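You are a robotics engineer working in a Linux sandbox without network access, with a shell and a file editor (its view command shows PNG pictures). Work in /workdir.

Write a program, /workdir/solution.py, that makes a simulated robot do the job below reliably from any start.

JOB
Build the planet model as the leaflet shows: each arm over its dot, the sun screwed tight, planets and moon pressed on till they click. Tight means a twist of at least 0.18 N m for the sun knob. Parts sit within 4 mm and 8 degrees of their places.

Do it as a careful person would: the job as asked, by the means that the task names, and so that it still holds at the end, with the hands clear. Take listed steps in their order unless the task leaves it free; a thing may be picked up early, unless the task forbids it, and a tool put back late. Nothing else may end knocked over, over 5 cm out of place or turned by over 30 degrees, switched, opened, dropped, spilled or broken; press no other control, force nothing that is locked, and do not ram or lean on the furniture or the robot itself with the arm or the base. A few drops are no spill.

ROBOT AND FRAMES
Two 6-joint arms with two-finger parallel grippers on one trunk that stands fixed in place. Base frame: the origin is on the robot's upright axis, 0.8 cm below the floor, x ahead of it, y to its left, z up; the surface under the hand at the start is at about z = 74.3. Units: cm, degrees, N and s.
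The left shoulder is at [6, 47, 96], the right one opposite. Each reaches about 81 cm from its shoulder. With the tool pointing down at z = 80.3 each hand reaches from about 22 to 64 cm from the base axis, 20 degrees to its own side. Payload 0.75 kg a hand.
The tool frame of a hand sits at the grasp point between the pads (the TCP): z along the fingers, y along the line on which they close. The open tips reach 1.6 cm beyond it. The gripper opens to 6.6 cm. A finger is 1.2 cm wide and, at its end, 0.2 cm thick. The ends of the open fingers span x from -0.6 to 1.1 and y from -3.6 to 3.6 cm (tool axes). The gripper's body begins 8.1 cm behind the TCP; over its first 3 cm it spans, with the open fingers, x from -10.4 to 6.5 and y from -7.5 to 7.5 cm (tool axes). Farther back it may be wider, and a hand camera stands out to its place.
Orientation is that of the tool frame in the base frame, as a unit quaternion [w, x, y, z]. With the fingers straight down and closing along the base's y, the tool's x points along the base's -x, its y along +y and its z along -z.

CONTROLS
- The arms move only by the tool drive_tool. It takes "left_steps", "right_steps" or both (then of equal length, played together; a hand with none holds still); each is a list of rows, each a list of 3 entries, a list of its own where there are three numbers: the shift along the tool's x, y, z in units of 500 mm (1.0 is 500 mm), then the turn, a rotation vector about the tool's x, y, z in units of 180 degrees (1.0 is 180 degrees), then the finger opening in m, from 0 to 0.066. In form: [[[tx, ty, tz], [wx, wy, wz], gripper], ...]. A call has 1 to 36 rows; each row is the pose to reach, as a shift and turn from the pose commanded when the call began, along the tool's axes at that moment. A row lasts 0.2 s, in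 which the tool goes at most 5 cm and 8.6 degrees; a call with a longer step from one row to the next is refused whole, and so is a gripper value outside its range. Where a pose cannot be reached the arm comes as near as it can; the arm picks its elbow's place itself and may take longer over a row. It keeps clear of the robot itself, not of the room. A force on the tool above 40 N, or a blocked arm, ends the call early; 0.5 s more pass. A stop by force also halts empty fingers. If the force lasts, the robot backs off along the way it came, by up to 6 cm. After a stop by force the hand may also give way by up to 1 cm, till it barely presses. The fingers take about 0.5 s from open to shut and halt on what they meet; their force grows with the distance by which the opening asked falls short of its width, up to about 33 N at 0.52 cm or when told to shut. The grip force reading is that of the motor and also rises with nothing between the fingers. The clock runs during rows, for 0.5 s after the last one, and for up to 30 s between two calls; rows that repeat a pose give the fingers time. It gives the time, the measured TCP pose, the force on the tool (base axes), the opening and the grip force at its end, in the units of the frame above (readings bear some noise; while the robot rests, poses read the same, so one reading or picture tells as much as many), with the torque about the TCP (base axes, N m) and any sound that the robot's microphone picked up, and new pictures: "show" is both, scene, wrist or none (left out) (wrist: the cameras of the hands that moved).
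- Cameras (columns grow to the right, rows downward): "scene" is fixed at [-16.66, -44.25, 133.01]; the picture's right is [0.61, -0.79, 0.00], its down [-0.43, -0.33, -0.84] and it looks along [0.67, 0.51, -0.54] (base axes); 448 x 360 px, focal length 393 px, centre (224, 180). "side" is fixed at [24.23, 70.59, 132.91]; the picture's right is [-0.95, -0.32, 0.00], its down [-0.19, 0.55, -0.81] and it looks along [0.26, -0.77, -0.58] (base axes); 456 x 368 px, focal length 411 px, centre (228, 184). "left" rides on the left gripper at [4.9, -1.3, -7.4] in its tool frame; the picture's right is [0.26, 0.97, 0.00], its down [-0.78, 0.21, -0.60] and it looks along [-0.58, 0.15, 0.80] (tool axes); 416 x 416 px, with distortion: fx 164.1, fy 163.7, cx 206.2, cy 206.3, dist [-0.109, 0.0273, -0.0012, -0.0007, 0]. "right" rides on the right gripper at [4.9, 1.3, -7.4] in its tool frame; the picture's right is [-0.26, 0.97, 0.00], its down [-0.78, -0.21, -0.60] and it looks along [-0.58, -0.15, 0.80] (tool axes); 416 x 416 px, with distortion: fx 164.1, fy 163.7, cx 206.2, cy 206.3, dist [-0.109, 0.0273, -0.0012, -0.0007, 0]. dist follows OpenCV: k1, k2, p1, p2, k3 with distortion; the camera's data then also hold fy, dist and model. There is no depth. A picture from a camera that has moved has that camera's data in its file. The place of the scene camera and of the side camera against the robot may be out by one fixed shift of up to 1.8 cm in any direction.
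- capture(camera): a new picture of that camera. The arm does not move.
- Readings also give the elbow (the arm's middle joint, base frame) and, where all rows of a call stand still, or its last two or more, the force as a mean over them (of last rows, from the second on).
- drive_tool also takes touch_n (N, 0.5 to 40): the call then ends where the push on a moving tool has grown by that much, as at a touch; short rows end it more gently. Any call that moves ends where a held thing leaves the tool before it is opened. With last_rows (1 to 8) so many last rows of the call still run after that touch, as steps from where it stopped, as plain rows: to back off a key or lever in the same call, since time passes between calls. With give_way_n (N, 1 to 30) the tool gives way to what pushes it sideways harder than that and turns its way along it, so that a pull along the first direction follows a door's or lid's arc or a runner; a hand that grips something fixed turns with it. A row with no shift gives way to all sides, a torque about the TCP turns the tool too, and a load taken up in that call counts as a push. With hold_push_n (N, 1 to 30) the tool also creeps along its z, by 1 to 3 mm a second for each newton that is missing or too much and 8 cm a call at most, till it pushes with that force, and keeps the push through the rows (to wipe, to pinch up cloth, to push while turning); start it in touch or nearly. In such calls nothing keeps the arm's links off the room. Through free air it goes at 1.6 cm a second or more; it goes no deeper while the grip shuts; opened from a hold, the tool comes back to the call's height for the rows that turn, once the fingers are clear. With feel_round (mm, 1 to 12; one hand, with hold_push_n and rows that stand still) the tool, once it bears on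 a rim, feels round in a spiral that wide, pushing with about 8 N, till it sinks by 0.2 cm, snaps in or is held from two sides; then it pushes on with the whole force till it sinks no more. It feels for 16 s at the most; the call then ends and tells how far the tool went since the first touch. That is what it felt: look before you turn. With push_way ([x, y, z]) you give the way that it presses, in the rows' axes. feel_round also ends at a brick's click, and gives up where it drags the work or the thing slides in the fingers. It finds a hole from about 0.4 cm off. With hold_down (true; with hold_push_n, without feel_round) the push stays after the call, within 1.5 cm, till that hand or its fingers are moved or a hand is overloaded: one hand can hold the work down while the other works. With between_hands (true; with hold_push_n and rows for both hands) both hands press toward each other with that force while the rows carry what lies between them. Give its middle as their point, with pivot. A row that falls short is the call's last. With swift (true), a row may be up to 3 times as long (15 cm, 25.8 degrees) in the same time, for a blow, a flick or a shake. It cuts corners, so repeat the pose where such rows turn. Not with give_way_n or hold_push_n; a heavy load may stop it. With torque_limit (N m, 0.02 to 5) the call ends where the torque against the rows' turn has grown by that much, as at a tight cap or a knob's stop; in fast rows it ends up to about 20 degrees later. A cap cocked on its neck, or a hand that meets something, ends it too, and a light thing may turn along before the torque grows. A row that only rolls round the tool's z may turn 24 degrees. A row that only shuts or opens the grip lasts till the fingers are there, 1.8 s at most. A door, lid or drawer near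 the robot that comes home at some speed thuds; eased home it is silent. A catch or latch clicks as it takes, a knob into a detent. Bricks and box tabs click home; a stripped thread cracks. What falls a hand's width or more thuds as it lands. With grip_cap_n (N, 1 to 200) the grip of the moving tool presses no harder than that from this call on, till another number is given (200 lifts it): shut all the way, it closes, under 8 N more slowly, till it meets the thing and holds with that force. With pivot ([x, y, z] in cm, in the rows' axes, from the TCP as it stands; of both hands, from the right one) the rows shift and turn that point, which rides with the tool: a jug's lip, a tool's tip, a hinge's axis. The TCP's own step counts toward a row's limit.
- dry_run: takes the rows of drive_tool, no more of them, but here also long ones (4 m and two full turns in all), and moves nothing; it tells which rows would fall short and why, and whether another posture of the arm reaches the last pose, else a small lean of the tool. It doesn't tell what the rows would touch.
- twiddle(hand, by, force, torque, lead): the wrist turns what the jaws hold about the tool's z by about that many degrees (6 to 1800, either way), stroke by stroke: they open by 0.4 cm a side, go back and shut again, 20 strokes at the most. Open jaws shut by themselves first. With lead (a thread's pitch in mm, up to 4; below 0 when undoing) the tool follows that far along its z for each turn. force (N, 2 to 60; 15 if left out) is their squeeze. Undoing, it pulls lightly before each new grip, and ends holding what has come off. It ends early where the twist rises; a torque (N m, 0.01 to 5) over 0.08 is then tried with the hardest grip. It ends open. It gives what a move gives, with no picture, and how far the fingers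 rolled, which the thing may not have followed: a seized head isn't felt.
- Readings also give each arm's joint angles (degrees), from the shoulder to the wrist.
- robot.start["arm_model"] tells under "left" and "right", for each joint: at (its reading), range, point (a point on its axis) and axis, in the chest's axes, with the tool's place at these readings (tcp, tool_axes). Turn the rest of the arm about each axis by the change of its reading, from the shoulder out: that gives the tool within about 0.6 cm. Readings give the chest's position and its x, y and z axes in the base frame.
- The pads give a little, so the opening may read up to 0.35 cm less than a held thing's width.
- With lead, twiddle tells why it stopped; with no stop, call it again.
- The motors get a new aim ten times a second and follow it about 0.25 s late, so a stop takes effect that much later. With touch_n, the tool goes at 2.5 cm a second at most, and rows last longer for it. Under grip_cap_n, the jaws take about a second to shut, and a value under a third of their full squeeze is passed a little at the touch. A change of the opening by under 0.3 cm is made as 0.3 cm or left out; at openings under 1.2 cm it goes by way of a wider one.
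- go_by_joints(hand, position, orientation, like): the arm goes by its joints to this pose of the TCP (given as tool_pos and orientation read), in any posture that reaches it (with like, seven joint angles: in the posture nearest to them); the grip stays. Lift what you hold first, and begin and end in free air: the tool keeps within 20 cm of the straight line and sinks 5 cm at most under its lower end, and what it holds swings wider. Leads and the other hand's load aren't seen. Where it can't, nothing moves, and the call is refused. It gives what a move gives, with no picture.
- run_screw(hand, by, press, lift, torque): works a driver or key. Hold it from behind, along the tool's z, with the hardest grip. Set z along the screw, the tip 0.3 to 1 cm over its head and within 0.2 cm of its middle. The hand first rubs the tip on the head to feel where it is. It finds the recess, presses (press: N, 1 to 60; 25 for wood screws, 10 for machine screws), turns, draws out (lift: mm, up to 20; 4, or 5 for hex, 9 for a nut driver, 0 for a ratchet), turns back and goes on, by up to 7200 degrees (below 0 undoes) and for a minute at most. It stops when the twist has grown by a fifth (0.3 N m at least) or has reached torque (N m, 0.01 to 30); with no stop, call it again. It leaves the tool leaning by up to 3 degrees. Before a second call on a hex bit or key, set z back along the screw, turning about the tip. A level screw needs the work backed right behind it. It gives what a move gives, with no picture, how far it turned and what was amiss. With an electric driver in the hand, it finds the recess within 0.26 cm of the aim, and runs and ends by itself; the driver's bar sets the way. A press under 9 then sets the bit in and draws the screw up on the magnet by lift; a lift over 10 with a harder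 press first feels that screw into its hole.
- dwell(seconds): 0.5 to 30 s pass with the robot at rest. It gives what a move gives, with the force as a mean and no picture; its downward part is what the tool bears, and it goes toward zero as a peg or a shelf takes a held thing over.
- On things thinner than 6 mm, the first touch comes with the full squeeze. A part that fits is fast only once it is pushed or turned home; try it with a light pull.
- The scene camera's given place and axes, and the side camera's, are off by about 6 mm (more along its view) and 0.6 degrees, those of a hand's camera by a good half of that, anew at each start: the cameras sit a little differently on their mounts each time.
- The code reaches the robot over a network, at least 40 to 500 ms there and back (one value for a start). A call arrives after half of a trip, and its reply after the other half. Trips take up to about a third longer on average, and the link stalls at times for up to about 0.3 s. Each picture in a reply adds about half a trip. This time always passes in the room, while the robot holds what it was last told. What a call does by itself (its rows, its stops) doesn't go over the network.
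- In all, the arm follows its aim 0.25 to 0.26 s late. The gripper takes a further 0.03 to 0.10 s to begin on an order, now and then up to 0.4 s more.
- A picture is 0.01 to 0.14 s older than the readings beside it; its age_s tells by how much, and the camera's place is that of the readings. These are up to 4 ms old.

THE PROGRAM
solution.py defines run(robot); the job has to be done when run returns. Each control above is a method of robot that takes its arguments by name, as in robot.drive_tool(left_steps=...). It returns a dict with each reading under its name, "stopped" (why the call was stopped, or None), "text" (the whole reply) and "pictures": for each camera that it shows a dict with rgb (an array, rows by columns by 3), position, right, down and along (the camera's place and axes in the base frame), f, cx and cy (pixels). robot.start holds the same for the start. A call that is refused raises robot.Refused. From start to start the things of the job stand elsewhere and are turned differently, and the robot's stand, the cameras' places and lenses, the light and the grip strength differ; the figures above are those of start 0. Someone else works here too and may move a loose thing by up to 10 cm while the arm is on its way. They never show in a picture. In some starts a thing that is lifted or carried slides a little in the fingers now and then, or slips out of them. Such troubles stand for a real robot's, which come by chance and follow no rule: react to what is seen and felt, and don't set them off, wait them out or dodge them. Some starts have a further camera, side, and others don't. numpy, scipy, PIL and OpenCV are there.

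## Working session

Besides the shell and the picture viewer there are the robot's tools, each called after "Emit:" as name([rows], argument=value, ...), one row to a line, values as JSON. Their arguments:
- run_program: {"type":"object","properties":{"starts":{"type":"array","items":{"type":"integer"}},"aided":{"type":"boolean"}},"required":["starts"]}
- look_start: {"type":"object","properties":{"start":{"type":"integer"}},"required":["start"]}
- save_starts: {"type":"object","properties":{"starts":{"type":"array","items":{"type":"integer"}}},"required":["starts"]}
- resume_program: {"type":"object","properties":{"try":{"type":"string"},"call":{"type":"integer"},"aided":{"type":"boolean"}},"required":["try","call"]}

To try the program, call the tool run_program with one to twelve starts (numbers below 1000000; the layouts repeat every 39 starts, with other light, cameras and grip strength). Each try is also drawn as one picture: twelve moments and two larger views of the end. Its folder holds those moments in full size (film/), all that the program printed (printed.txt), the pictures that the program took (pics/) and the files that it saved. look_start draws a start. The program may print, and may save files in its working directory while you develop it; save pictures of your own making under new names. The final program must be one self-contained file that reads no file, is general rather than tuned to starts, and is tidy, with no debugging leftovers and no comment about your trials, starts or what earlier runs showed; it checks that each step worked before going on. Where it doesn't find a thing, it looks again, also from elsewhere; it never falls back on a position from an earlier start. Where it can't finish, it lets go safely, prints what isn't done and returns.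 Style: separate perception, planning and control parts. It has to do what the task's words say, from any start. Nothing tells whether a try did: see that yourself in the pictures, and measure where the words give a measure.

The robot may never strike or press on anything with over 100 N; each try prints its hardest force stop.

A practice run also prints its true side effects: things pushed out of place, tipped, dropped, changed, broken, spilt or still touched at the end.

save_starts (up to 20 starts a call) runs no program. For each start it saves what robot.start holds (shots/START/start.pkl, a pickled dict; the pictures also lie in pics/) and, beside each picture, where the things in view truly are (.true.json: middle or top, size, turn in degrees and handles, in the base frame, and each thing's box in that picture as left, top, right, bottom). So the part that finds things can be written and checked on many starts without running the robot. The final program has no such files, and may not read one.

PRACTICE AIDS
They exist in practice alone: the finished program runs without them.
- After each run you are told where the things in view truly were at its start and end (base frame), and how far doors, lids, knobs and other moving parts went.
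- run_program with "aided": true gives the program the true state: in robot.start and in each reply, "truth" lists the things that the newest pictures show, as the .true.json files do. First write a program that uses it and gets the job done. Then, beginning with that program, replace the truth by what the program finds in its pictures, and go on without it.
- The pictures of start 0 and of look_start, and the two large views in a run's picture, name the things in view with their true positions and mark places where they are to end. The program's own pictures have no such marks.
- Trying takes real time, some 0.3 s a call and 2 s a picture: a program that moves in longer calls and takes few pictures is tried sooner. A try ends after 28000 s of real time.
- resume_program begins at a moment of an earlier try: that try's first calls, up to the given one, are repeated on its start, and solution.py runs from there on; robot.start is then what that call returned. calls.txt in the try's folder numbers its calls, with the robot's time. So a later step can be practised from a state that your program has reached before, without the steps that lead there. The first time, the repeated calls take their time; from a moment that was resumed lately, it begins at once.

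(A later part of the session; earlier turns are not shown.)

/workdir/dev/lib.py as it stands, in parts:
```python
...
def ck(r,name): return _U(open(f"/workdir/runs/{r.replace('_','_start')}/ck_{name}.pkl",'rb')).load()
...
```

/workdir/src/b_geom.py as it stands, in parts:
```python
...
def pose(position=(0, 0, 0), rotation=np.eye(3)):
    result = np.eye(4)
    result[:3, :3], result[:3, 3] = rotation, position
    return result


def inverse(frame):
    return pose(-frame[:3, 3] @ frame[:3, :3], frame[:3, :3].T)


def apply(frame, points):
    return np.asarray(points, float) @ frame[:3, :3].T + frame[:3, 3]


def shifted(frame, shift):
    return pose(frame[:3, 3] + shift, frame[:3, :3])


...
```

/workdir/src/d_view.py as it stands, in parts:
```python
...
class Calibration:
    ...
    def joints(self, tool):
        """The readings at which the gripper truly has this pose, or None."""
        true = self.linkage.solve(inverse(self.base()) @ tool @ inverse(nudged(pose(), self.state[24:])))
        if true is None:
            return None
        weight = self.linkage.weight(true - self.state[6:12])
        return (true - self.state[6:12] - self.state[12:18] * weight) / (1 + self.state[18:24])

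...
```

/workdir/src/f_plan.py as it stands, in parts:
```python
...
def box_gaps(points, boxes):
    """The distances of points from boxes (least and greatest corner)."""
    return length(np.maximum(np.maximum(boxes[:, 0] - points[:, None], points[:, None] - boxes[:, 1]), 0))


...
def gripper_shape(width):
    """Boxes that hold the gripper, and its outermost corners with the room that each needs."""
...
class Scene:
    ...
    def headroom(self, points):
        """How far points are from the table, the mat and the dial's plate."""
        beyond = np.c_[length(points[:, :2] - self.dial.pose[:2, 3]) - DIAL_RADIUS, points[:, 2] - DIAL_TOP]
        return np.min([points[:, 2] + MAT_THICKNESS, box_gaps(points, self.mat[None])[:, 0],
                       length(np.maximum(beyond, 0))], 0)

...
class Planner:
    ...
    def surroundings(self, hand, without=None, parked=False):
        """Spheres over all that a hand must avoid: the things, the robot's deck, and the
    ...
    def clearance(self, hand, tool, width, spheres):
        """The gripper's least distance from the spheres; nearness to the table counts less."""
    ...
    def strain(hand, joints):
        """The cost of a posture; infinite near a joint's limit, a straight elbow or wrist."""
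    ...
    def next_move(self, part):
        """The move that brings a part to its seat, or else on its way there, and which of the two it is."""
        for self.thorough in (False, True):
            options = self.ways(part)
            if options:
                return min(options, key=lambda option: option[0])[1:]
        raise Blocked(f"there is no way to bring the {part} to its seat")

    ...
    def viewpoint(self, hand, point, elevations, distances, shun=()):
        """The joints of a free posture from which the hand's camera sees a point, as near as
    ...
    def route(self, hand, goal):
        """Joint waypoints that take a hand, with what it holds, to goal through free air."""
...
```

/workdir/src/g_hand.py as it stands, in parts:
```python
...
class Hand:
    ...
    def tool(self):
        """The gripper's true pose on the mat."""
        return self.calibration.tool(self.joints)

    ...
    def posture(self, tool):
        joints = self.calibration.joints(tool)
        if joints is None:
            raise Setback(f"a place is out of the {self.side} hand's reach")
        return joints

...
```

```bash
cd /workdir && cat src/i_build.py
```

```text
# ======================================================================================
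# Control: building
# ======================================================================================

class Builder(Surveyor):
    """Carries out the leaflet's steps, one part after the other."""

    @staticmethod
    def follow_part(part, views, spread):
        """Bring a part's pose up to date from new pictures."""
        frame = track(part, part.pose, views, spread)
        if frame is None:
            part.lose()
            raise Setback(f"the {part} is not where it was")
        D('  fit', views[-1].index, views[-1].located, difference(frame, part.pose)) #D
        part.pose = frame

    def pick(self, part, move):
        """Go down to a part, watching it all the way, grip it and lift it."""
        hand, views, rise = move.hand, [], self.planner.rise(part, move.source)
        part.pose, hand.opening = move.source, part.span + JAW_ROOM
        self.reach(hand, shifted(part.pose @ move.grasp, Z * rise))
        for height in (rise, 3.5, 1.2):
            hand.settle(shifted(part.pose @ move.grasp, Z * height), 0.2)
            views.append(self.look(hand))
            self.follow_part(part, views, spread_of(0.3, 0.03, 1.0 if part.kind == "arm" else 0.01, 3))
        hand.settle(part.pose @ move.grasp, 0.06)
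        D('  at', difference(hand.tool, part.pose @ move.grasp), hand.force) #D
        hand.set_opening(0)
        D('  closed', hand.width, difference(hand.tool, part.pose @ move.grasp)) #D
        hand.load, hand.hold, hand.clicked = part, squared(part, inverse(hand.tool) @ part.pose), False
        hand.glide(shifted(hand.tool, Z * rise))
        self.check_hold(hand)

    def check_hold(self, hand):
        """See how the part lies in the fingers now, for it may have slid."""
        part, view = hand.load, self.look(hand)
        if not hand.gripping:
            raise Setback(f"the {part} is not in the fingers")
        tool = view.pose @ inverse(hand.mount)
        part.pose = track_load(part, tool @ hand.hold, view)
        D('  hold', view.index, view.located, difference(part.pose, tool @ hand.hold), hand.width, TR(part)) #D
        hand.hold = inverse(tool) @ part.pose

    def release(self, hand, rise):
        """Open the fingers and take the hand straight up."""
        part = hand.load
        part.pose = hand.tool @ hand.hold
        hand.set_opening(part.span + JAW_ROOM)
        hand.load = None
        hand.glide(shifted(hand.tool, Z * rise))

    def set_down(self, part, move):
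        """Put the held part down, so that it can be taken in another way."""
        hand = move.hand
        self.reach(hand, shifted(move.target, 6 * Z) @ inverse(hand.hold))
        for height in (5, 0.6):
            hand.settle(shifted(move.target, Z * height) @ inverse(hand.hold), 0.2)
            self.check_hold(hand)
        hand.glide(shifted(move.target, -0.25 * Z) @ inverse(hand.hold), 0.3, learn=0)
        self.release(hand, 6)
        part.pose[2, 3] = move.target[2, 3]
        self.look(hand) #D
        D('  put', TR(part)) #D

    def thread(self, part, move):
        """Slide the held arm or collar down the post."""
        hand, dial = move.hand, self.scene.dial
        seat, bottom = inverse(dial.pose) @ move.target, move.target[2, 3] - part.foot

        def tool_at(height):
            return shifted(dial.pose @ seat, Z * (height - bottom)) @ inverse(hand.hold)

        self.reach(hand, tool_at(POST_TOP + 2))
        for height in (POST_TOP + 0.4, POST_TOP + 0.3, POST_TOP - 1.2):
            self.check_hold(hand)
            hand.settle(tool_at(height))
        for height in list(np.arange(POST_SHOULDER - 0.3, bottom + 0.5, -2.0)) + [bottom]:
            for force in (0, 3, 8, 14):
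                hand.glide(tool_at(height), 0.4, learn=0, push=-force * Z)
                D('  down %.1f' % (height - bottom), force, difference(hand.tool @ hand.hold, tool_at(height) @ hand.hold), hand.force) #D
                if hand.tool[2, 3] - tool_at(height)[2, 3] < 0.8:
                    break
        hand.glide(tool_at(bottom), 0.4, learn=0, push=-7 * Z)
        D('  home', difference(hand.tool @ hand.hold, dial.pose @ seat), hand.force) #D
        miss = difference(hand.tool, tool_at(bottom))
        if length(miss[:2]) > 0.55 or not -0.55 < miss[2] < 0.8:
            raise Setback(f"the {part} does not come to rest on the post")
        self.release(hand, POST_TOP + 2 - bottom)
        part.pose, part.fitted = dial.pose @ seat, True
        self.follow_part(part, [self.look(hand)], spread_of(0.1, 0.1, 1, 2))
        self.check_seat(part)
        D('  end', TR(part), TR(dial), dial.pose[:2, 3]) #D

    def check_seat(self, part):
        """Accept an arm or the collar that is seen on the post if it is well down and over its dot."""
        seat = self.scene.seat(part)
        miss = difference(part.pose, seat)
        part.fitted = part.fast = miss[2] < 0.6 and (part.kind == "collar" or abs(miss[5]) < 8)
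        if part.fast:
            part.pose = seat

    def engage(self, hand, rest):
        """Lower the held part's socket over its pin, to the pose rest() at which it is borne."""
        def tool_at(height, offset=0):
            return shifted(rest(), Z * height + offset) @ inverse(hand.hold)

        def borne():
            D('  in', difference(hand.tool @ hand.hold, rest()), hand.force) #D
            miss = difference(hand.tool @ hand.hold, rest())
            return length(miss[:2]) < 0.33 and abs(miss[2]) < 0.24

        for offset in np.c_[[0, 0, 0.12, 0.12]] * spoke(self.planner.random.uniform(0, 360) + np.arange(4) * 180):
            hand.settle(tool_at(1.1), 0.15)
            self.check_hold(hand)
            above = hand.dipped(hand.posture(tool_at(0.55, offset)), -0.35)
            hand.settle(hand.calibration.tool(above), 0.06, 16)
            D('  hover', difference(hand.tool @ hand.hold, rest())) #D
            hand.follow([hand.dipped(hand.joints, difference(hand.tool, tool_at(0))[2])], learn=0)
            D('  dip', difference(hand.tool @ hand.hold, rest()), hand.force) #D
            hand.glide(tool_at(0.05, offset), learn=0, push=-3 * Z)
            if borne():
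                hand.glide(tool_at(-0.1, offset), learn=0, push=-4 * Z)
            if borne() or hand.clicked:
                return
        raise Setback(f"the {hand.load} does not go over its pin")

    def start_screw(self, knob, move):
        """Set the held knob on the tip of the post."""
        hand, seat = move.hand, inverse(self.scene.dial.pose) @ move.target
        self.reach(hand, shifted(move.target, 3.5 * Z) @ inverse(hand.hold))
        self.engage(hand, lambda: shifted(self.scene.dial.pose @ seat, Z * THREAD_LENGTH))
        self.release(hand, 4)
        knob.fitted = True

    def tighten(self, knob):
        """Turn the knob clockwise, stroke by stroke, until the twist stops the hand.

        It counts as tight only when a fresh, slow stroke is stopped at once.
        """
        dial, seat = self.scene.dial, self.scene.seat(knob)[:3, 3]
        knob.depth = 0.2
        hand, grasp, angles = self.planner.sweep(knob)

        def knob_at(angle):
            return pose(np.r_[dial.pose[:2, 3], knob.pose[2, 3]], turn(Z * angle))

        def circle_round(bearings, grip, **manner):
            hand.follow([hand.posture(knob_at(angle) @ grip) for angle in bearings], **manner)

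        middle, hand.opening = len(angles) // 2, knob.span + JAW_ROOM
        self.reach(hand, shifted(knob_at(angles[middle]) @ grasp, 4 * Z))
        self.look(hand)
        hand.settle(knob_at(angles[middle]) @ grasp, 0.2)
        circle_round(angles[middle::-1], grasp)
        for turned in range(0, 10 * 360, angles[0] - angles[-1]):
            self.look(hand)
            hand.settle(knob_at(angles[0]) @ grasp, 0.12, 3)
            hand.set_opening(0)
            if hand.width < knob.radius:
                knob.lose()
                raise Setback(f"the {knob} is not on the post")
            grip = inverse(knob_at(angles[0])) @ hand.tool
            slow = np.linspace(angles[0], angles[4], 10)[1:]
            push = np.r_[np.clip(4 * (seat - dial.pose[:3, 3])[:2], -3, 3), -2.5]
            for bearings in [angles[1:]] if turned else [slow, angles[5:]]:
                try:
                    circle_round(bearings, grip, learn=0, push=push, torque_limit=0.22)
                except Setback as stop:
                    D('  turned', turned, bearings is slow, hand.reply[hand.side + '_torque'], TR(knob), TR(dial)) #D
                    knob.fast = bearings is slow and "torque" in str(stop)
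                    hand.set_opening(knob.span + JAW_ROOM)
                    return self.recover()
            knob.pose[2, 3] = max(knob.pose[2, 3] - SCREW_PITCH * (angles[0] - angles[-1]) / 360, seat[2])
            hand.set_opening(knob.span + JAW_ROOM)
            circle_round(angles[-2::-1], grasp)
        raise Setback(f"the {knob} does not get tight")

    def set_on_pin(self, ball, move):
        """Find the held ball's pin and leave the ball on it."""
        hand, scene, views = move.hand, self.scene, []
        above = shifted(move.target, 4.5 * Z) @ inverse(hand.hold)
        for tool in self.planner.peeks(hand, above, move.target[:3, 3] - Z * ball.foot):
            self.reach(hand, tool)
            views.append(self.look(hand))
        pin = find_pin(scene.arm_of(ball).pose, scene.pin_offset(ball), views)
        if pin is None:
            raise Setback(f"the pin for the {ball} is not to be seen")
        seat = pose(pin[:3, 3] + Z * ball.foot, move.target[:3, :3])
        hand.glide(above)
        self.engage(hand, lambda: shifted(seat, Z * CLICK_TRAVEL))
        self.release(hand, 4)
        ball.pose, ball.fitted, ball.fast = seat, True, hand.clicked

    def press(self, ball):
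        """Press on the ball with the fingertips, harder and harder, till it clicks."""
        hand, tool = self.planner.touch(ball)
        touch, hand.opening, hand.clicked = inverse(ball.pose) @ tool, ball.span + JAW_ROOM, False
        self.reach(hand, shifted(tool, 3 * Z))
        self.follow_part(ball, [self.look(hand)], spread_of(0.1, 0.03, 0.01, 0.01))
        hand.set_opening(TIP_GAP)
        hand.settle(shifted(ball.pose @ touch, 0.7 * Z), 0.1)
        for force in range(3, 33, 3):
            hand.glide(ball.pose @ touch, learn=0, push=-force * Z)
            D('  push', force, difference(hand.tool, ball.pose @ touch), hand.force, hand.width) #D
            if hand.clicked:
                break
            if length(difference(hand.tool, ball.pose @ touch)[:3]) > 1.2:
                ball.lose()
                raise Setback(f"the fingertips do not meet the {ball}")
        ball.fast = hand.clicked
        hand.glide(shifted(hand.tool, 4 * Z), learn=0)
        self.look(hand) #D
        D('  end', TR(ball), TR(self.scene.dial)) #D
        if not ball.fast:
            raise Setback(f"the {ball} does not click")

    def recover(self):
        """After a setback, take note of what was dropped and bring the hands clear."""
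        if not all(hand.in_step for hand in self.hands):
            for hand in self.hands:  # A stop sets the commanded poses of both arms to the measured ones.
                hand.command, hand.in_step = hand.joints, False
        for hand in self.hands:
            if hand.load is not None and not hand.gripping:
                hand.load.pose = hand.tool @ hand.hold
                hand.load.lose()
                hand.load = None
            for _ in range(12):
                higher = hand.calibration.joints(shifted(hand.tool, 1.5 * Z))
                if hand.tool[2, 3] > POST_TOP + 6 or self.planner.strain(hand, higher) == np.inf:
                    break
                hand.follow([higher], learn=0)
            if not hand.in_step:
                hand.jump(hand.idle_command(hand.joints))

    def advance(self, part):
        """Take the next step that a part needs."""
        if part.pose is None:
            self.search(part)
        if part.pose is None:
            raise Blocked(f"the {part} is nowhere to be seen")
        if part.fitted:
            return {"knob": self.tighten, "ball": self.press}.get(part.kind, self.check_seat)(part)
        if all(hand.load is None for hand in self.hands) and (part.kind != "arm" or tilt(part.pose) > LEVEL):
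            self.inspect(part)
        move, final = self.planner.next_move(part)
        D(part, move.hand.side, 'lean %.0f yb %.0f cost %.1f' % (np.degrees(np.arcsin(move.grasp[2, 0])), bearing(move.grasp[:, 1]), move.cost), final, move.hand.reply['clock']) #D
        if move.hand.load is None:
            self.pick(part, move)
        steps = {"arm": self.thread, "collar": self.thread, "knob": self.start_screw, "ball": self.set_on_pin}
        return (steps[part.kind] if final else self.set_down)(part, move)

    def fit(self, part):
        """Bring a part to its seat and make it fast, trying again after setbacks."""
        troubled = False
        for _ in range(20):
            try:
                if troubled:
                    self.recover()
                troubled = False
                if part.fast:
                    return
                self.advance(part)
            except Blocked:
                raise
            except Setback as setback:
                print(f"Setback: {setback}")
                SAVE(self, f'{part.name}{part.kind}{_}') #D
                troubled = True
        raise Blocked(f"the {part} could not be fitted")

    def build(self):
        self.survey()
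        for part in self.scene.parts:
            SAVE(self, part.name + part.kind) #D
            self.fit(part)

    def stand_clear(self):
        """Put down what is still held and park both hands."""
        self.recover()
        for hand in self.hands:
            if hand.load is not None:
                self.set_down(hand.load, self.planner.way_down(hand))
        for hand in self.hands:
            self.make_room(hand)


def run(robot):
    builder = Builder(robot)
    for stage in (builder.build, builder.stand_clear):
        try:
            stage()
        except Setback as setback:
            print(f"Stopped: {setback}")
    undone = [str(part) for part in builder.scene.parts if not part.fast]
    print("Not done: " + ", ".join(undone) if undone else "The planet model is built.")
```

```bash
cd /workdir && sed -n 150,177p src/c_kit.py; sed -n 1,36p src/d_view.py; cat dev/lib.py dev/x_common.py dev/x_r.py pr.sh
```

```text
    return Thing("upright", "pin", edges, [[0, 0, 0, PIN_LENGTH]], CUP_RADIUS, 0, HUB_COLOUR)


def make_collar():
    edges = circle(0.6 * Z, 1.2) + circle(-0.6 * Z, 1.2) + circle(0.6 * Z, 0.6) + line(-0.6 * Z, 0.6 * Z, 1.2)
    return Thing("spacer", "collar", edges, wreath(0, 0.6, 0.6, 6), 1.2, 0.6, COLLAR_COLOUR)


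def make_dial():
    body = beads(POST_FOOT * Z, (POST_TOP - 0.6) * Z, 0.6) + wreath(DIAL_TOP * Z, 1.0, 1.0, 6)
    return Thing("star", "dial", [], body + wreath(0.6 * Z, DIAL_RADIUS - 0.4, 0.7, 90))


def make_leaflet():
    left, right = Y * LEAFLET_WIDTH / 2, -Y * LEAFLET_WIDTH / 2
    edges = line(left, right, pitch=1.0)
    for corner in (left, right):
        edges += line(corner, corner + LEAFLET_RISE, pitch=1.0)
    body, behind = [], np.cross(Y, unit(LEAFLET_RISE))
    for share in np.linspace(0.04, 0.96, 13):
        row = share * LEAFLET_RISE + 1.3 * behind
        body += [np.r_[point, 1.8] for point in np.linspace(row + left - Y, row + right + Y, 18)]
    return Thing("standing", "leaflet", edges, body)


def make_parts():
    """The loose parts in the order in which the leaflet has them fitted."""
    return [make_arm(name) for name in ARMS] + [make_collar()] + [make_ball(name) for name in BALLS]

# ======================================================================================
# Perception: where the hand is
# ======================================================================================

# Cross-sections of a finger: z, least and greatest x, inner and outer y beyond the opening.
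FINGER = np.array([[-8.1, -2.4, 2.4, 0.7, 3.0],
                   [-6.0, -2.6, 2.8, 0.7, 3.0],
                   [-5.2, -2.55, 2.8, 0.66, 3.0],
                   [-4.0, -2.11, 1.98, 0.54, 2.66],
                   [1.6, -0.1, 0.84, -0.01, 0.24]])


def finger_section(z):
    return [np.interp(z, FINGER[:, 0], column) for column in FINGER.T[1:]]


def finger_corners(z, width, side):
    """The four corners of a finger's cross-section, in the tool's frame."""
    near, far, inner, outer = finger_section(z)
    return np.array([[x, side * (y + width / 2), z] for x in (near, far) for y in (inner, outer)])


def tone(rgb):
    """Colours as brightness, redness and blueness, scaled so that distances are telling."""
    mixture = np.array([[0.33, 1.4, 0], [0.34, -1.4, -1.1], [0.33, 0, 1.1]])
    return (np.log(np.asarray(rgb) + 20.0) @ mixture).astype(np.float32)


class View:
    """A picture, its lens and the pose of its camera."""

    def __init__(self, picture):
        self.rgb = np.asarray(picture["rgb"], np.float32)
        self.focal = np.array([picture["f"], picture.get("fy", picture["f"])])
        self.centre = np.array([picture["cx"], picture["cy"]]) - 0.35
import sys,glob,pickle,time
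sys.path.insert(0,'/workdir')
from tools import *
for f in sorted(glob.glob('/workdir/src/*.py')): exec(compile(open(f).read(),f,'exec'))
np.set_printoptions(precision=2, suppress=True, linewidth=170)
def getlog(r):
    return pickle.load(open(sorted(glob.glob(f'/workdir/runs/{r}*/log.pkl'))[0] if 'start' not in r else f'/workdir/runs/{r}/log.pkl','rb'))
class Fake:
    class Refused(Exception): pass
    def __init__(s,log): s.start=log[0][2]
def frames(log,side,stand=None):
    h=Hand(Fake(log),side,pose([-50,0,-74.3]) if stand is None else stand);out=[]
    for n,k,r in log[1:]:
        if isinstance(r,str): continue
        if f'{side}_tool_pos' in r: h.read(r)
        if side in (r.get('pictures') or {}): out.append((h.joints.copy(),h.width,View(r['pictures'][side])))
    return h,out
def mkview(d):
    v=View.__new__(View);v.__dict__.update(d);v.rgb=v.rgb.astype(np.float32);m=v.rgb[mat_mask(v.rgb)];v.tones=tone(v.rgb*(MAT_COLOUR/np.median(m,0) if len(m)>500 else 1));return v
def sv(n):
    o=pickle.load(open(f'/workdir/tmp/sv{n}.pkl','rb'))
    return [mkview(d) for d in o['left']+o['right']],o
def crop(v,point,half,size=300,draw=(),up=True):
    """virtual pinhole looking at point; half = cm half-width"""
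    a=unit(point-v.position);r=unit(np.cross(a,Z)) if abs(a[2])<.98 else unit(np.cross(a,X));d=np.cross(a,r)
    g=np.linspace(-half,half,size);P=point+g[None,:,None]*r+g[:,None,None]*d
    im=cv2.remap(v.rgb,v.project(P).astype(np.float32),None,cv2.INTER_CUBIC).clip(0,255).astype(np.uint8)
    for k,Q in enumerate(draw):
        w=Q-v.position;w=w*length(point-v.position)/(w@a)[:,None]
        for x,y in np.c_[w@r,w@d]/half*(size-1)/2+(size-1)/2:
            if abs(x)<1e4 and abs(y)<1e4: cv2.circle(im,(int(round(x)),int(round(y))),1 if size>330 else 0,[(255,0,255),(0,255,255),(255,0,0)][k%3],-1)
    return im
def outl(p,f,v): return apply(f,p.outline(apply(inverse(f),v.position))[0])
def true_pose(t,M):
    p=[p for p in make_parts() if str(p)==t['name']][0]
    c=np.array([*t['centre'][:2],t['foot_top_z'][0]+p.foot])
    if p.kind=='arm': c-=(t['size'][0]/2-1.3)*spoke(t['yaw'])
    return M@pose(c,turn(Z*t['yaw']))
def true_world(n):
    T=truth(n);st=load(n);d=T['star dial']
    class R: start=st
    M=pose([-50,0,-d['foot_top_z'][0]]);H=[Hand(R,s,M) for s in('left','right')]
    for h in H: h.joints=h.home
    sc=Scene();sc.dial.pose=M@pose([*d['centre'][:2],d['foot_top_z'][0]],turn(Z*d['yaw']));sc.mat[1,2]=-.8
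    for p in sc.parts:
        if str(p) in T: p.pose=true_pose(T[str(p)],M)
    return sc,H,Planner(sc,H)
def views(r):
    return [mkview(d) for d in pickle.load(open(sorted(glob.glob(f'/workdir/runs/{r}/views.pkl' if 'start' in r else f'/workdir/runs/{r}*/views.pkl'))[0],'rb'))]
def label(im,t): cv2.putText(im,str(t),(3,13),0,0.45,(255,255,255),1);return im
def moves(r,S=None):
    L=getlog(r.replace('_','_start'));H={h.side:h for h in S.hands} if S else {s:Hand(Fake(L),s,pose()) for s in('left','right')};C={s:h.linkage.forward(h.command) for s,h in H.items()};out=[]
    for i,(n,k,rep) in enumerate(L):
        if isinstance(rep,str): continue
        if n=='go_by_joints':
            C[k['hand']]=pose(k['position'],Rotation.from_quat(np.roll(k['orientation'],-1)).as_matrix());H[k['hand']].read(rep)
        if n=='drive_tool':
            s='left' if 'left_steps' in k else 'right';h=H[s];j0=h.joints;h.read(rep)
            P=[C[s]]+[C[s]@pose(np.array(a)*50,turn(np.array(b)*180)) for a,b,g in k[s+'_steps']];C[s]=P[-1]
            out.append(dict(i=i,side=s,P=P,cmd=np.array([np.full(6,np.nan) if (q:=h.linkage.solve(p)) is None else q for p in P]),j0=j0,j=h.joints,w=h.linkage.weight(h.joints),F=h.force,T=np.array(rep[s+'_torque']),open=k[s+'_steps'][-1][2],h=h,rep=rep,k=k))
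    return out
REC=None;D=print
def TR(p): return None
class _U(pickle.Unpickler):
    def persistent_load(s,k): return globals()[k]
def ck(r,name): return _U(open(f"/workdir/runs/{r.replace('_','_start')}/ck_{name}.pkl",'rb')).load()
def why(S,p,frame):
    pl=S.planner
    for h in S.hands:
        sp=np.r_[pl.surroundings(h,p,parked=True),p.spheres(frame)[length(p.body[:,:3])>1.3]]
        for c,g in pl.grasps(p,frame):
            t=frame@g;q=h.calibration.joints(t);q2=h.calibration.joints(shifted(t,Z*pl.rise(p,frame)))
            if q is None: continue
            boxes,_=gripper_shape(round(p.span+1.2,1));gap=box_gaps(apply(inverse(t),sp[:,:3]),boxes).min(1)-sp[:,3]
            print(h.side,'lean %.0f yb %.0f'%(np.degrees(np.arcsin(g[2,0])),bearing(g[:,1])),np.round(q),'%.1f %.1f'%(pl.strain(h,q),pl.strain(h,q2)),'gap %.2f'%gap.min(),sp[gap.argmin()],'%.1f'%pl.station_cost(h,p,frame,g,pl.surroundings(h,p,parked=True),pl.rise(p,frame)))
def plan_map(S,name='a'):
    im=np.full((700,1000,3),255,np.uint8);c=S.scene.dial.pose[:3,3];f=lambda p:(int(500-(p[1]-c[1])*10),int(400-(p[0]-c[0])*10))
    cv2.rectangle(im,f(S.scene.mat[0]),f(S.scene.mat[1]),(0,150,0))
    for s in S.scene.obstacles(): cv2.circle(im,f(s),int(s[3]*10),(255,0,0) if s[3]==.25 and s[2]==.25 else (0,0,0))
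    return im

def observe(S,h,point,shun=(),el=(0,8,16),ds=(11,14,18,23)):
    o,=[o for o in S.hands if o is not h];o.opening=6.6
    q=S.planner.viewpoint(o,point,el,ds,shun)
    if q is None: print('no viewpoint');return
    o.follow(S.planner.route(o,q));v=S.look(o);print('  obs',v.index,v.located,point-v.position);return v
def extra(h): return {k:v for k,v in h.reply.items() if not k.startswith(('left','right','chest','text','clock','pictures','truth','stopped'))}
def hover(S,p,m):
    h=m.hand;S.reach(h,shifted(m.target,Z*3.5)@inverse(h.hold))
    for z in (1.5,1.4):
        S.check_hold(h);h.settle(shifted(m.target,Z*z)@inverse(h.hold),.05)
    p.pose=h.tool@h.hold;pt=p.pose[:3,3]-Z*p.foot
    v=observe(S,h,pt)
    if v: observe(S,h,pt,[unit(pt-v.position)])
    return m

def resume(robot,path,name):
    S=LOAD(path);fresh={str(p):p for p in make_parts()}
    for p in S.scene.parts:
        for k,v in fresh[str(p)].__dict__.items():
            if k in('body','edges') or k not in p.__dict__: setattr(p,k,v)
    S.scene.dial.body=make_dial().body
    for h in S.hands: h.read(dict(h.reply,**robot.start))
    for p in S.scene.parts:
        if not p.fast: SAVE(S,p.name+p.kind);S.fit(p)
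    return S
cd /workdir; n=$(ls runs | tail -1 | cut -c1-3); for d in runs/${n}_*$1; do echo "== $d"; grep -v '^\s*$' $d/printed.txt | grep -v '^    \|Traceback\|, in run$'; done
```

```bash
cd /workdir && for s in 7 18 28; do echo "== $s"; grep -n "no free way" runs/029_start$s/printed.txt | head -1; n=$(grep -n "no free way" runs/029_start$s/printed.txt | head -1 | cut -d: -f1); sed -n "$((n-12)),$((n+4))p" runs/029_start$s/printed.txt | cut -c1-200; ls runs/029_start$s | grep ck_ | tr '\n' ' ' | cut -c1-900; echo; done
```

```text
== 7
120:Setback: no free way for the left hand
  hold 66 True [ 0.01 -0.01  0.01 -0.09 -0.01 -1.75] 2.91 ([39.1, -16.2, 83.0], -74.0, 0, [81.3, 84.7])
  hold 67 True [ 0.   -0.    0.03 -0.22 -0.35 -0.69] 2.91 ([49.7, 4.1, 91.2], -31.0, 1, [89.4, 92.9])
  hold 68 True [ 0.01 -0.01  0.01 -0.11 -0.19 -0.32] 2.91 ([49.6, 3.8, 89.8], -31.0, 1, [88.0, 91.6])
  hold 69 True [-0.    0.01  0.02 -0.19 -0.19 -0.46] 2.91 ([49.6, 3.8, 89.8], -31.0, 1, [88.0, 91.6])
  down 1.0 0 [ 0.01  0.04 -0.01  0.04  0.2   0.05] [ 0.8 -0.4  3.5]
  down 0.0 0 [ 0.04  0.    0.12  0.03 -0.05  0.07] [-0.1  0.   6.8]
  home [-0.    0.01  0.03  0.15  0.11  0.15] [-2.1  1.5 12.8]
  fit 70 True [-0.01  0.02  0.14 -0.21 -0.18 -1.21]
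  end ([49.7, 3.9, 85.9], -30.0, 0, [84.2, 87.6]) ([48.4, 4.7, 81.4], -89.0, 0, [75.1, 87.8]) [-1.92  3.74]
checkpoint spacercollar call 276
  inspect spacer collar (array([-0.02,  0.07, -0.04, -1.94, -0.26,  5.3 ]), np.float64(0.557157047396977), np.float64(1.9569526871988172)) [71, 72, 73, 74] 4 ([49.6, 22.9, 75.7], -110.0, 0, [75.1, 76.
spacer collar left lean 35 yb -90 cost 1.9 True 424.1
Setback: no free way for the left hand
checkpoint spacercollar0 call 285
  inspect spacer collar (array([ 0.01,  0.  , -0.04, -0.95, -0.67,  5.96]), np.float64(0.5587089462308491), np.float64(1.1655908386528502)) [75, 76, 77, 78] 4 ([49.6, 22.9, 75.7], -110.0, 0, [75.1, 76
spacer collar left lean 35 yb -90 cost 1.9 True 473.6
Setback: no free way for the left hand
ck_eartharm.pkl ck_jupiterarm.pkl ck_marsarm.pkl ck_mercuryarm.pkl ck_saturnarm.pkl ck_spacercollar.pkl ck_spacercollar0.pkl ck_spacercollar1.pkl ck_spacercollar10.pkl ck_spacercollar11.pkl ck_spacercollar12.pkl ck_spacercollar13.pkl ck_spacercollar14.pkl ck_spacercollar15.pkl ck_spacercollar16.pkl ck_spacercollar17.pkl ck_spacercollar18.pkl ck_spacercollar19.pkl ck_spacercollar2.pkl ck_spacercollar3.pkl ck_spacercollar4.pkl ck_spacercollar5.pkl ck_spacercollar6.pkl ck_spacercollar7.pkl ck_spacercollar8.pkl ck_spacercollar9.pkl ck_venusarm.pkl 

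== 18
315:Setback: no free way for the right hand
  hover [-0.    0.01  0.93 -0.11 -0.33 -0.02]
  dip [0.03 0.05 0.17 0.2  0.28 0.06] [-6.   2.3  2. ]
  in [ 0.11  0.    0.11 -0.04 -0.02  0.09] [ 3.7  1.3 10.9]
  in [ 0.12  0.02  0.09 -0.11 -0.02  0.14] [-2.3  3.7 10.9]
  fit 210 True [ 0.07  0.13  0.01  0.    0.   -0.  ]
  push 3 [-0.02 -0.06  0.16 -0.31 -0.21 -0.2 ] [ 2.7 -1.9 10.5] 0.6
  push 6 [-0.02 -0.03  0.14 -0.2  -0.22 -0.32] [ 1.  -0.4 11.8] 0.6
  push 9 [-0.03 -0.01  0.09 -0.15 -0.17 -0.11] [ 0.6  0.8 15. ] 0.6
  !! snap None
  push 12 [-0.04  0.05 -0.03 -0.09 -0.1  -0.07] [ 1.5  0.1 16.8] 0.6
  end ([49.8, 18.3, 87.5], 168.0, 0, [86.0, 89.0]) ([50.0, 6.7, 80.4], -89.0, 0, [74.1, 86.7])
checkpoint jupiterball call 919
Setback: no free way for the right hand
checkpoint jupiterball0 call 920
Setback: no free way for the right hand
checkpoint jupiterball1 call 920
Setback: no free way for the right hand
ck_eartharm.pkl ck_earthball.pkl ck_jupiterarm.pkl ck_jupiterball.pkl ck_jupiterball0.pkl ck_jupiterball1.pkl ck_jupiterball10.pkl ck_jupiterball11.pkl ck_jupiterball12.pkl ck_jupiterball13.pkl ck_jupiterball14.pkl ck_jupiterball15.pkl ck_jupiterball16.pkl ck_jupiterball17.pkl ck_jupiterball18.pkl ck_jupiterball19.pkl ck_jupiterball2.pkl ck_jupiterball3.pkl ck_jupiterball4.pkl ck_jupiterball5.pkl ck_jupiterball6.pkl ck_jupiterball7.pkl ck_jupiterball8.pkl ck_jupiterball9.pkl ck_marsarm.pkl ck_marsball.pkl ck_mercuryarm.pkl ck_mercuryball.pkl ck_moonball.pkl ck_saturnarm.pkl ck_saturnball.pkl ck_spacercollar.pkl ck_sunknob.pkl ck_venusarm.pkl ck_venusball.pkl 

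== 28
253:Setback: no free way for the right hand
  fit 177 True [ 0. -0.  0.  0. -0. -0.]
  at [ 0.07  0.06 -0.06  0.26 -0.26 -0.05] [ 4.   0.1 -1.5]
  closed 1.59 [ 0.16  0.11 -0.04  0.4  -0.59 -0.02]
  hold 178 True [-0.03 -0.03  0.01  0.    0.    0.  ] 1.59 ([61.2, 27.7, 81.6], -161.0, 0, [80.6, 82.7])
  pin [ 0.06 -0.12 -0.    0.    0.   -0.95] merit 0.67 [179, 180]
  hold 181 True [-0.01 -0.01 -0.    0.   -0.   -0.  ] 1.59 ([62.3, 2.3, 88.3], -129.0, 0, [87.3, 89.4])
  hover [-0.01 -0.01  0.9  -0.16 -0.    0.18]
  dip [-0.06 -0.07  0.47 -0.3   0.32  0.23] [-12.6   9.2   2.4]
  !! snap None
  in [ 0.04 -0.   -0.13 -0.08 -0.33 -0.07] [10.4 -8.2  9.6]
  in [ 0.03  0.   -0.13 -0.17 -0.29 -0.03] [-8.1  4.8  6.5]
checkpoint moonball call 808
Setback: no free way for the right hand
checkpoint moonball0 call 809
Setback: no free way for the right hand
checkpoint moonball1 call 809
Setback: no free way for the right hand
ck_eartharm.pkl ck_jupiterarm.pkl ck_marsarm.pkl ck_marsball.pkl ck_mercuryarm.pkl ck_mercuryarm0.pkl ck_mercuryball.pkl ck_moonball.pkl ck_moonball0.pkl ck_moonball1.pkl ck_moonball10.pkl ck_moonball11.pkl ck_moonball12.pkl ck_moonball13.pkl ck_moonball14.pkl ck_moonball15.pkl ck_moonball16.pkl ck_moonball17.pkl ck_moonball18.pkl ck_moonball19.pkl ck_moonball2.pkl ck_moonball3.pkl ck_moonball4.pkl ck_moonball5.pkl ck_moonball6.pkl ck_moonball7.pkl ck_moonball8.pkl ck_moonball9.pkl ck_saturnarm.pkl ck_spacercollar.pkl ck_sunknob.pkl ck_venusarm.pkl ck_venusball.pkl ck_venusball2.pkl 
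```

```bash
cd /workdir && cat > dev/z1.py <<'E'
from lib import *
import traceback
def D(*a): pass
def room(S,hand,joints):
    pl=S.planner;sp=pl.surroundings(hand,hand.load);tool=hand.calibration.tool(joints)
    boxes,_=gripper_shape(round(hand.opening,1));g=box_gaps(apply(inverse(tool),sp[:,:3]),boxes).min(1)-sp[:,3]
    return [round(float(x),2) for x in (S.scene.headroom(tool[None,:3,3])[0]-2,pl.clearance(hand,tool,hand.width,sp),pl.clearance(hand,tool,hand.opening,sp))],sp[g.argmin()],tool[:3,3]
for r,n in (('029_7','spacercollar0'),('029_18','jupiterball0'),('029_28','moonball0')):
    S=ck(r,n);print('==',r)
    for h in S.hands: print(h.side,h.joints,h.width,h.opening,room(S,h,h.joints),'home',h.home)
    p=[p for p in S.scene.parts if not p.fast][0];print(p,p.pose[:3,3],S.scene.dial.pose[:3,3],S.scene.leaflet.pose[:3,3])
    if r=='029_7':
        m,f=S.planner.next_move(p);h=m.hand;q=h.posture(shifted(m.source@m.grasp,6*Z))
    else:
        h=S.hands[1];q=S.planner.viewpoint(h,p.pose[:3,3],(88,76),11.5*1.2**np.arange(5))
    print('goal',q,room(S,h,q))
    try: print(len(S.planner.route(h,q)))
    except Setback as e: print(e)
    for j in np.linspace(h.joints,q,12): print('   ',j,room(S,h,j))
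    for z in (1,2,3,5,10):
        for j0 in (h.joints,q):
            j=h.calibration.joints(shifted(h.calibration.tool(j0),Z*z));print('  up',z,j,S.planner.strain(h,j),j is not None and room(S,h,j)[0])
E
cd dev && python z1.py
```

```text
== 029_7
left [ -18.72   29.06  116.56 -108.21   32.01  139.8 ] 6.6 3.5999999999999996 ([6.12, 2.68, 3.0], array([-1.77, 15.34,  7.54,  0.25]), array([ 0.51, 21.31,  8.12])) home [-10.12 -14.15 105.23  -0.    88.92 -10.12]
right [ 10.18 -13.98 105.37  -0.11  88.77  82.6 ] 3.83 3.8 ([29.66, 3.0, 3.0], array([-46.67, -46.58,  18.98,  10.  ]), array([-17.89, -42.09,  30.86])) home [ 10.12 -14.13 105.23   0.    88.9   10.12]
spacer collar [-0.08 21.92  0.6 ] [-1.93  3.74  0.  ] [13.52  1.28 -0.81]
goal [-39.71  26.13 109.66  58.55  24.94  90.93] ([5.57, -0.18, 1.29], array([-1.77, 15.34, 11.64,  0.5 ]), array([-0.9 , 21.92,  7.57]))
no free way for the left hand
    [ -18.72   29.06  116.56 -108.21   32.01  139.8 ] ([6.12, 2.68, 3.0], array([-1.77, 15.34,  7.54,  0.25]), array([ 0.51, 21.31,  8.12]))
    [-20.63  28.8  115.94 -93.05  31.37 135.36] ([4.42, 3.0, 3.0], array([-1.77, 15.34,  6.12,  0.25]), array([-2.27, 20.15,  6.93]))
    [-22.54  28.53 115.31 -77.89  30.73 130.91] ([3.38, 3.0, 3.0], array([-1.77, 15.34,  4.69,  0.25]), array([-4.7 , 19.81,  5.7 ]))
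    [-24.45  28.26 114.68 -62.73  30.09 126.47] ([2.54, 3.0, 3.0], array([-3.49, 16.04,  0.6 ,  0.7 ]), array([-6.59, 20.16,  4.54]))
    [-26.35  28.   114.05 -47.57  29.44 122.03] ([1.58, 2.26, 2.75], array([-10.79,  24.81,   0.25,   0.25]), array([-7.81, 20.98,  3.58]))
    [-28.26  27.73 113.43 -32.41  28.8  117.59] ([0.9, 0.54, 1.39], array([-10.79,  24.81,   0.25,   0.25]), array([-8.3 , 22.05,  2.9 ]))
    [-30.17  27.46 112.8  -17.25  28.16 113.14] ([0.6, -0.23, 0.98], array([-10.39,  25.21,   0.25,   0.25]), array([-8.06, 23.12,  2.6 ]))
    [-32.08  27.19 112.17  -2.09  27.51 108.7 ] ([0.73, 1.16, 1.49], array([-10.39,  25.21,   0.25,   0.25]), array([-7.2 , 23.96,  2.73]))
    [-33.99  26.93 111.54  13.07  26.87 104.26] ([1.32, 1.06, 1.04], array([-5.79, 26.61,  0.25,  0.25]), array([-5.85, 24.38,  3.32]))
    [-35.89  26.66 110.92  28.23  26.23  99.82] ([2.35, 1.86, 2.06], array([-4.59, 26.61,  0.25,  0.25]), array([-4.2 , 24.23,  4.35]))
    [-37.8   26.39 110.29  43.39  25.58  95.37] ([3.79, 1.66, 2.32], array([-1.77, 15.34, 12.39,  0.3 ]), array([-2.48, 23.42,  5.79]))
    [-39.71  26.13 109.66  58.55  24.94  90.93] ([5.57, -0.18, 1.29], array([-1.77, 15.34, 11.64,  0.5 ]), array([-0.9 , 21.92,  7.57]))
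  up 1 [ -18.73   27.46  116.63 -106.03   31.5   137.19] 0.0827125480558569 [6.98, 2.67, 3.0]
  up 1 [-39.71  24.78 109.46  56.08  25.84  93.71] 0.07941080290087045 [6.57, 0.12, 1.52]
  up 2 [ -18.73   25.89  116.63 -103.74   31.02  134.44] 0.07789636608186411 [7.83, 2.67, 3.0]
  up 2 [-39.72  23.47 109.19  53.73  26.81  96.37] 0.07336858730925593 [7.57, 0.35, 1.76]
  up 3 [ -18.73   24.36  116.56 -101.33   30.61  131.57] 0.07440127269859168 [8.7, 2.67, 3.0]
  up 3 [-39.72  22.2  108.86  51.52  27.84  98.9 ] 0.06781927830259923 [8.45, 0.72, 2.04]
  up 5 [-18.74  21.39 116.24 -96.18  29.96 125.5 ] 0.06979393396327696 [10.51, 2.51, 3.0]
  up 5 [-39.72  19.78 108.    47.5   30.07 103.57] 0.05820855634817511 [10.21, 1.4, 2.73]
  up 10 [-18.77  14.7  114.3  -82.14  29.7  109.01] 0.0621489612284274 [15.22, 3.0, 3.0]
  up 10 [-39.73  14.53 104.79  39.56  36.5  113.24] 0.04177015755165429 [14.84, 3.0, 3.0]
== 029_18
left [ -10.32  -14.07  105.07   -0.25   88.82 -126.2 ] 0.6 0.5 ([30.14, 3.0, 3.0], array([-42.05,  47.93,  19.99,  10.  ]), array([-14.19,  41.96,  32.07])) home [-10.12 -14.14 105.22  -0.    88.91 -10.12]
right [   9.89  -13.38  104.13   -0.1    89.1  -153.4 ] 0.5 6.6 ([31.19, 3.0, 3.0], array([-45.4 , -45.34,  19.91,  10.  ]), array([-17.18, -42.81,  32.39])) home [ 10.12 -14.14 105.23   0.    88.91  10.12]
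jupiter ball [ 14.47 -21.17   1.9 ] [0.17 6.07 0.  ] [21.21 11.21 -0.77]
goal [  26.53   55.61   61.02  -18.25   32.31 -136.94] ([1.77, -0.52, 1.67], array([ 14.47, -21.17,   1.9 ,   1.6 ]), array([ 15.1 , -20.9 ,   3.74]))
no free way for the right hand
    [   9.89  -13.38  104.13   -0.1    89.1  -153.4 ] ([31.19, 3.0, 3.0], array([-45.4 , -45.34,  19.91,  10.  ]), array([-17.18, -42.81,  32.39]))
    [  11.41   -7.11  100.21   -1.75   83.94 -151.9 ] ([29.94, 3.0, 3.0], array([-45.4 , -45.34,  19.91,  10.  ]), array([-12.92, -41.79,  31.14]))
    [  12.92   -0.83   96.29   -3.4    78.78 -150.41] ([28.39, 3.0, 3.0], array([-45.4 , -45.34,  19.91,  10.  ]), array([ -8.79, -40.53,  29.59]))
    [  14.43    5.44   92.37   -5.05   73.61 -148.91] ([26.55, 3.0, 3.0], array([-45.4 , -45.34,  19.91,  10.  ]), array([ -4.82, -39.04,  27.75]))
    [  15.94   11.71   88.45   -6.7    68.45 -147.41] ([24.41, 3.0, 3.0], array([-45.4 , -45.34,  19.91,  10.  ]), array([ -1.07, -37.32,  25.61]))
    [  17.46   17.98   84.53   -8.35   63.29 -145.92] ([21.98, 3.0, 3.0], array([ 14.47, -21.17,   1.9 ,   1.6 ]), array([  2.42, -35.39,  23.18]))
    [  18.97   24.25   80.61  -10.     58.12 -144.42] ([19.21, 3.0, 3.0], array([ 14.47, -21.17,   1.9 ,   1.6 ]), array([  5.58, -33.27,  20.49]))
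    [  20.48   30.52   76.69  -11.65   52.96 -142.93] ([15.84, 3.0, 3.0], array([ 14.47, -21.17,   1.9 ,   1.6 ]), array([  8.37, -30.99,  17.55]))
    [  21.99   36.79   72.77  -13.3    47.8  -141.43] ([12.4, 3.0, 3.0], array([ 14.47, -21.17,   1.9 ,   1.6 ]), array([ 10.76, -28.58,  14.38]))
    [  23.51   43.06   68.86  -14.95   42.63 -139.93] ([9.0, 3.0, 3.0], array([ 14.47, -21.17,   1.9 ,   1.6 ]), array([ 12.7 , -26.06,  11.  ]))
    [  25.02   49.34   64.94  -16.6    37.47 -138.44] ([5.44, 2.84, 2.53], array([ 14.47, -21.17,   1.9 ,   1.6 ]), array([ 14.15, -23.49,   7.44]))
    [  26.53   55.61   61.02  -18.25   32.31 -136.94] ([1.77, -0.52, 1.67], array([ 14.47, -21.17,   1.9 ,   1.6 ]), array([ 15.1 , -20.9 ,   3.74]))
  up 1 [   9.87  -13.37  102.22   -0.12   91.   -153.66] 0.04993417419942803 [32.19, 3.0, 3.0]
  up 1 [  26.52   54.52   61.11  -17.65   33.2  -137.68] 0.1385107466629412 [2.76, 0.32, 1.99]
  up 2 [   9.85  -13.3   100.24   -0.13   92.89 -153.91] 0.05305440382870462 [33.19, 3.0, 3.0]
  up 2 [  26.51   53.47   61.13  -17.06   34.14 -138.42] 0.13188898366590984 [3.76, 1.15, 2.48]
  up 3 [   9.83  -13.16   98.2    -0.16   94.78 -154.17] 0.05672492903198256 [34.19, 3.0, 3.0]
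  up 3 [  26.5    52.47   61.06  -16.48   35.11 -139.15] 0.12672018585818057 [4.75, 2.05, 3.0]
  up 5 [   9.79  -12.71   93.92   -0.24   98.58 -154.7 ] 0.06634368862035711 [36.19, 3.0, 3.0]
  up 5 [  26.47   50.58   60.67  -15.35   37.19 -140.6 ] 0.11991678011570026 [6.75, 3.0, 3.0]
  up 10 [   9.69  -10.41   81.81   -0.61  108.32 -156.13] 0.12288959892637771 [41.19, 3.0, 3.0]
  up 10 [  26.42   46.66   58.21  -12.82   43.13 -144.06] 0.12020698349632794 [11.75, 3.0, 3.0]
== 029_28
left [ -10.31  -13.56  104.61   -0.11   88.88 -167.4 ] 3.0 3.0 ([30.31, 3.0, 3.0], array([-45.19,  46.22,  19.55,  10.  ]), array([-16.85,  42.12,  31.51])) home [-10.12 -14.13 105.22  -0.    88.9  -10.12]
right [  10.36  -13.79  104.67   -0.16   88.78 -112.  ] 2.79 6.6 ([30.58, 3.0, 3.0], array([-41.6 , -47.68,  19.61,  10.  ]), array([-13.13, -41.58,  31.78])) home [ 10.12 -14.13 105.22   0.    88.91  10.12]
moon ball [  8.31 -15.47   0.93] [ 5.71 -0.55  0.  ] [26.69 -2.09 -0.77]
goal [ 27.72  60.84  40.18  23.64  72.96 -73.55] ([2.96, -0.24, 1.66], array([  6.02, -10.54,   5.05,   0.25]), array([  7.4 , -10.42,   6.58]))
no free way for the right hand
    [  10.36  -13.79  104.67   -0.16   88.78 -112.  ] ([30.58, 3.0, 3.0], array([-41.6 , -47.68,  19.61,  10.  ]), array([-13.13, -41.58,  31.78]))
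    [  11.93   -7.01   98.81    2.     87.34 -108.5 ] ([29.67, 3.0, 3.0], array([-41.6 , -47.68,  19.61,  10.  ]), array([ -9.84, -39.09,  31.22]))
    [  13.51   -0.22   92.95    4.17   85.9  -105.01] ([28.37, 3.0, 3.0], array([-41.6 , -47.68,  19.61,  10.  ]), array([ -6.71, -36.43,  30.26]))
    [  15.09    6.56   87.08    6.33   84.46 -101.51] ([26.91, 3.0, 3.0], array([  2.41, -32.79,   1.9 ,   1.6 ]), array([ -3.79, -33.63,  28.91]))
    [ 16.67  13.34  81.22   8.49  83.03 -98.02] ([25.17, 3.0, 3.0], array([  2.41, -32.79,   1.9 ,   1.6 ]), array([ -1.12, -30.72,  27.17]))
    [ 18.25  20.13  75.36  10.66  81.59 -94.52] ([23.08, 3.0, 3.0], array([  6.02, -10.54,  12.39,   0.3 ]), array([  1.25, -27.73,  25.08]))
    [ 19.83  26.91  69.49  12.82  80.15 -91.03] ([20.65, 3.0, 3.0], array([  6.02, -10.54,  12.39,   0.3 ]), array([  3.28, -24.7 ,  22.65]))
    [ 21.4   33.7   63.63  14.98  78.71 -87.53] ([17.91, 3.0, 3.0], array([  6.02, -10.54,  12.39,   0.3 ]), array([  4.93, -21.67,  19.91]))
    [ 22.98  40.48  57.77  17.15  77.28 -84.03] ([14.18, 3.0, 3.0], array([  6.02, -10.54,  12.39,   0.3 ]), array([  6.19, -18.68,  16.9 ]))
    [ 24.56  47.27  51.91  19.31  75.84 -80.54] ([10.28, 3.0, 3.0], array([  6.02, -10.54,  11.64,   0.5 ]), array([  7.03, -15.78,  13.64]))
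    [ 26.14  54.05  46.04  21.47  74.4  -77.04] ([6.57, 1.52, 2.81], array([  6.02, -10.54,  11.64,   0.5 ]), array([  7.43, -13.02,  10.19]))
    [ 27.72  60.84  40.18  23.64  72.96 -73.55] ([2.96, -0.24, 1.66], array([  6.02, -10.54,   5.05,   0.25]), array([  7.4 , -10.42,   6.58]))
  up 1 [  10.35  -13.8   102.77   -0.16   90.69 -112.08] 0.03206472141688174 [31.58, 3.0, 3.0]
  up 1 [ 27.71  60.11  39.67  23.5   74.11 -73.08] 0.590122081000603 [3.96, -0.24, 1.66]
  up 2 [  10.34  -13.74  100.81   -0.16   92.59 -112.17] 0.034643864843709016 [32.58, 3.0, 3.0]
  up 2 [ 27.7   59.47  39.02  23.36  75.32 -72.59] 0.6211199777490537 [4.96, -0.24, 1.66]
  up 3 [  10.33  -13.62   98.78   -0.16   94.5  -112.25] 0.037738854757742434 [33.58, 3.0, 3.0]
  up 3 [ 27.7   58.9   38.22  23.23  76.61 -72.08] 0.6708345586857211 [5.96, -0.24, 1.66]
  up 5 [  10.31  -13.19   94.53   -0.18   98.33 -112.42] 0.046070776122230726 [35.58, 3.0, 3.0]
  up 5 [ 27.69  58.02  36.1   22.98  79.41 -70.99] 0.8535828789333465 [7.96, -0.35, 1.51]
  up 10 [  10.27  -10.97   82.53   -0.26  108.12 -112.87] 0.09760686539696198 [40.5, 3.0, 3.0]
  up 10 [ 27.66  58.3   26.    22.55  88.62 -67.52] 4.157880306464003 [12.96, 2.09, 2.76]
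```

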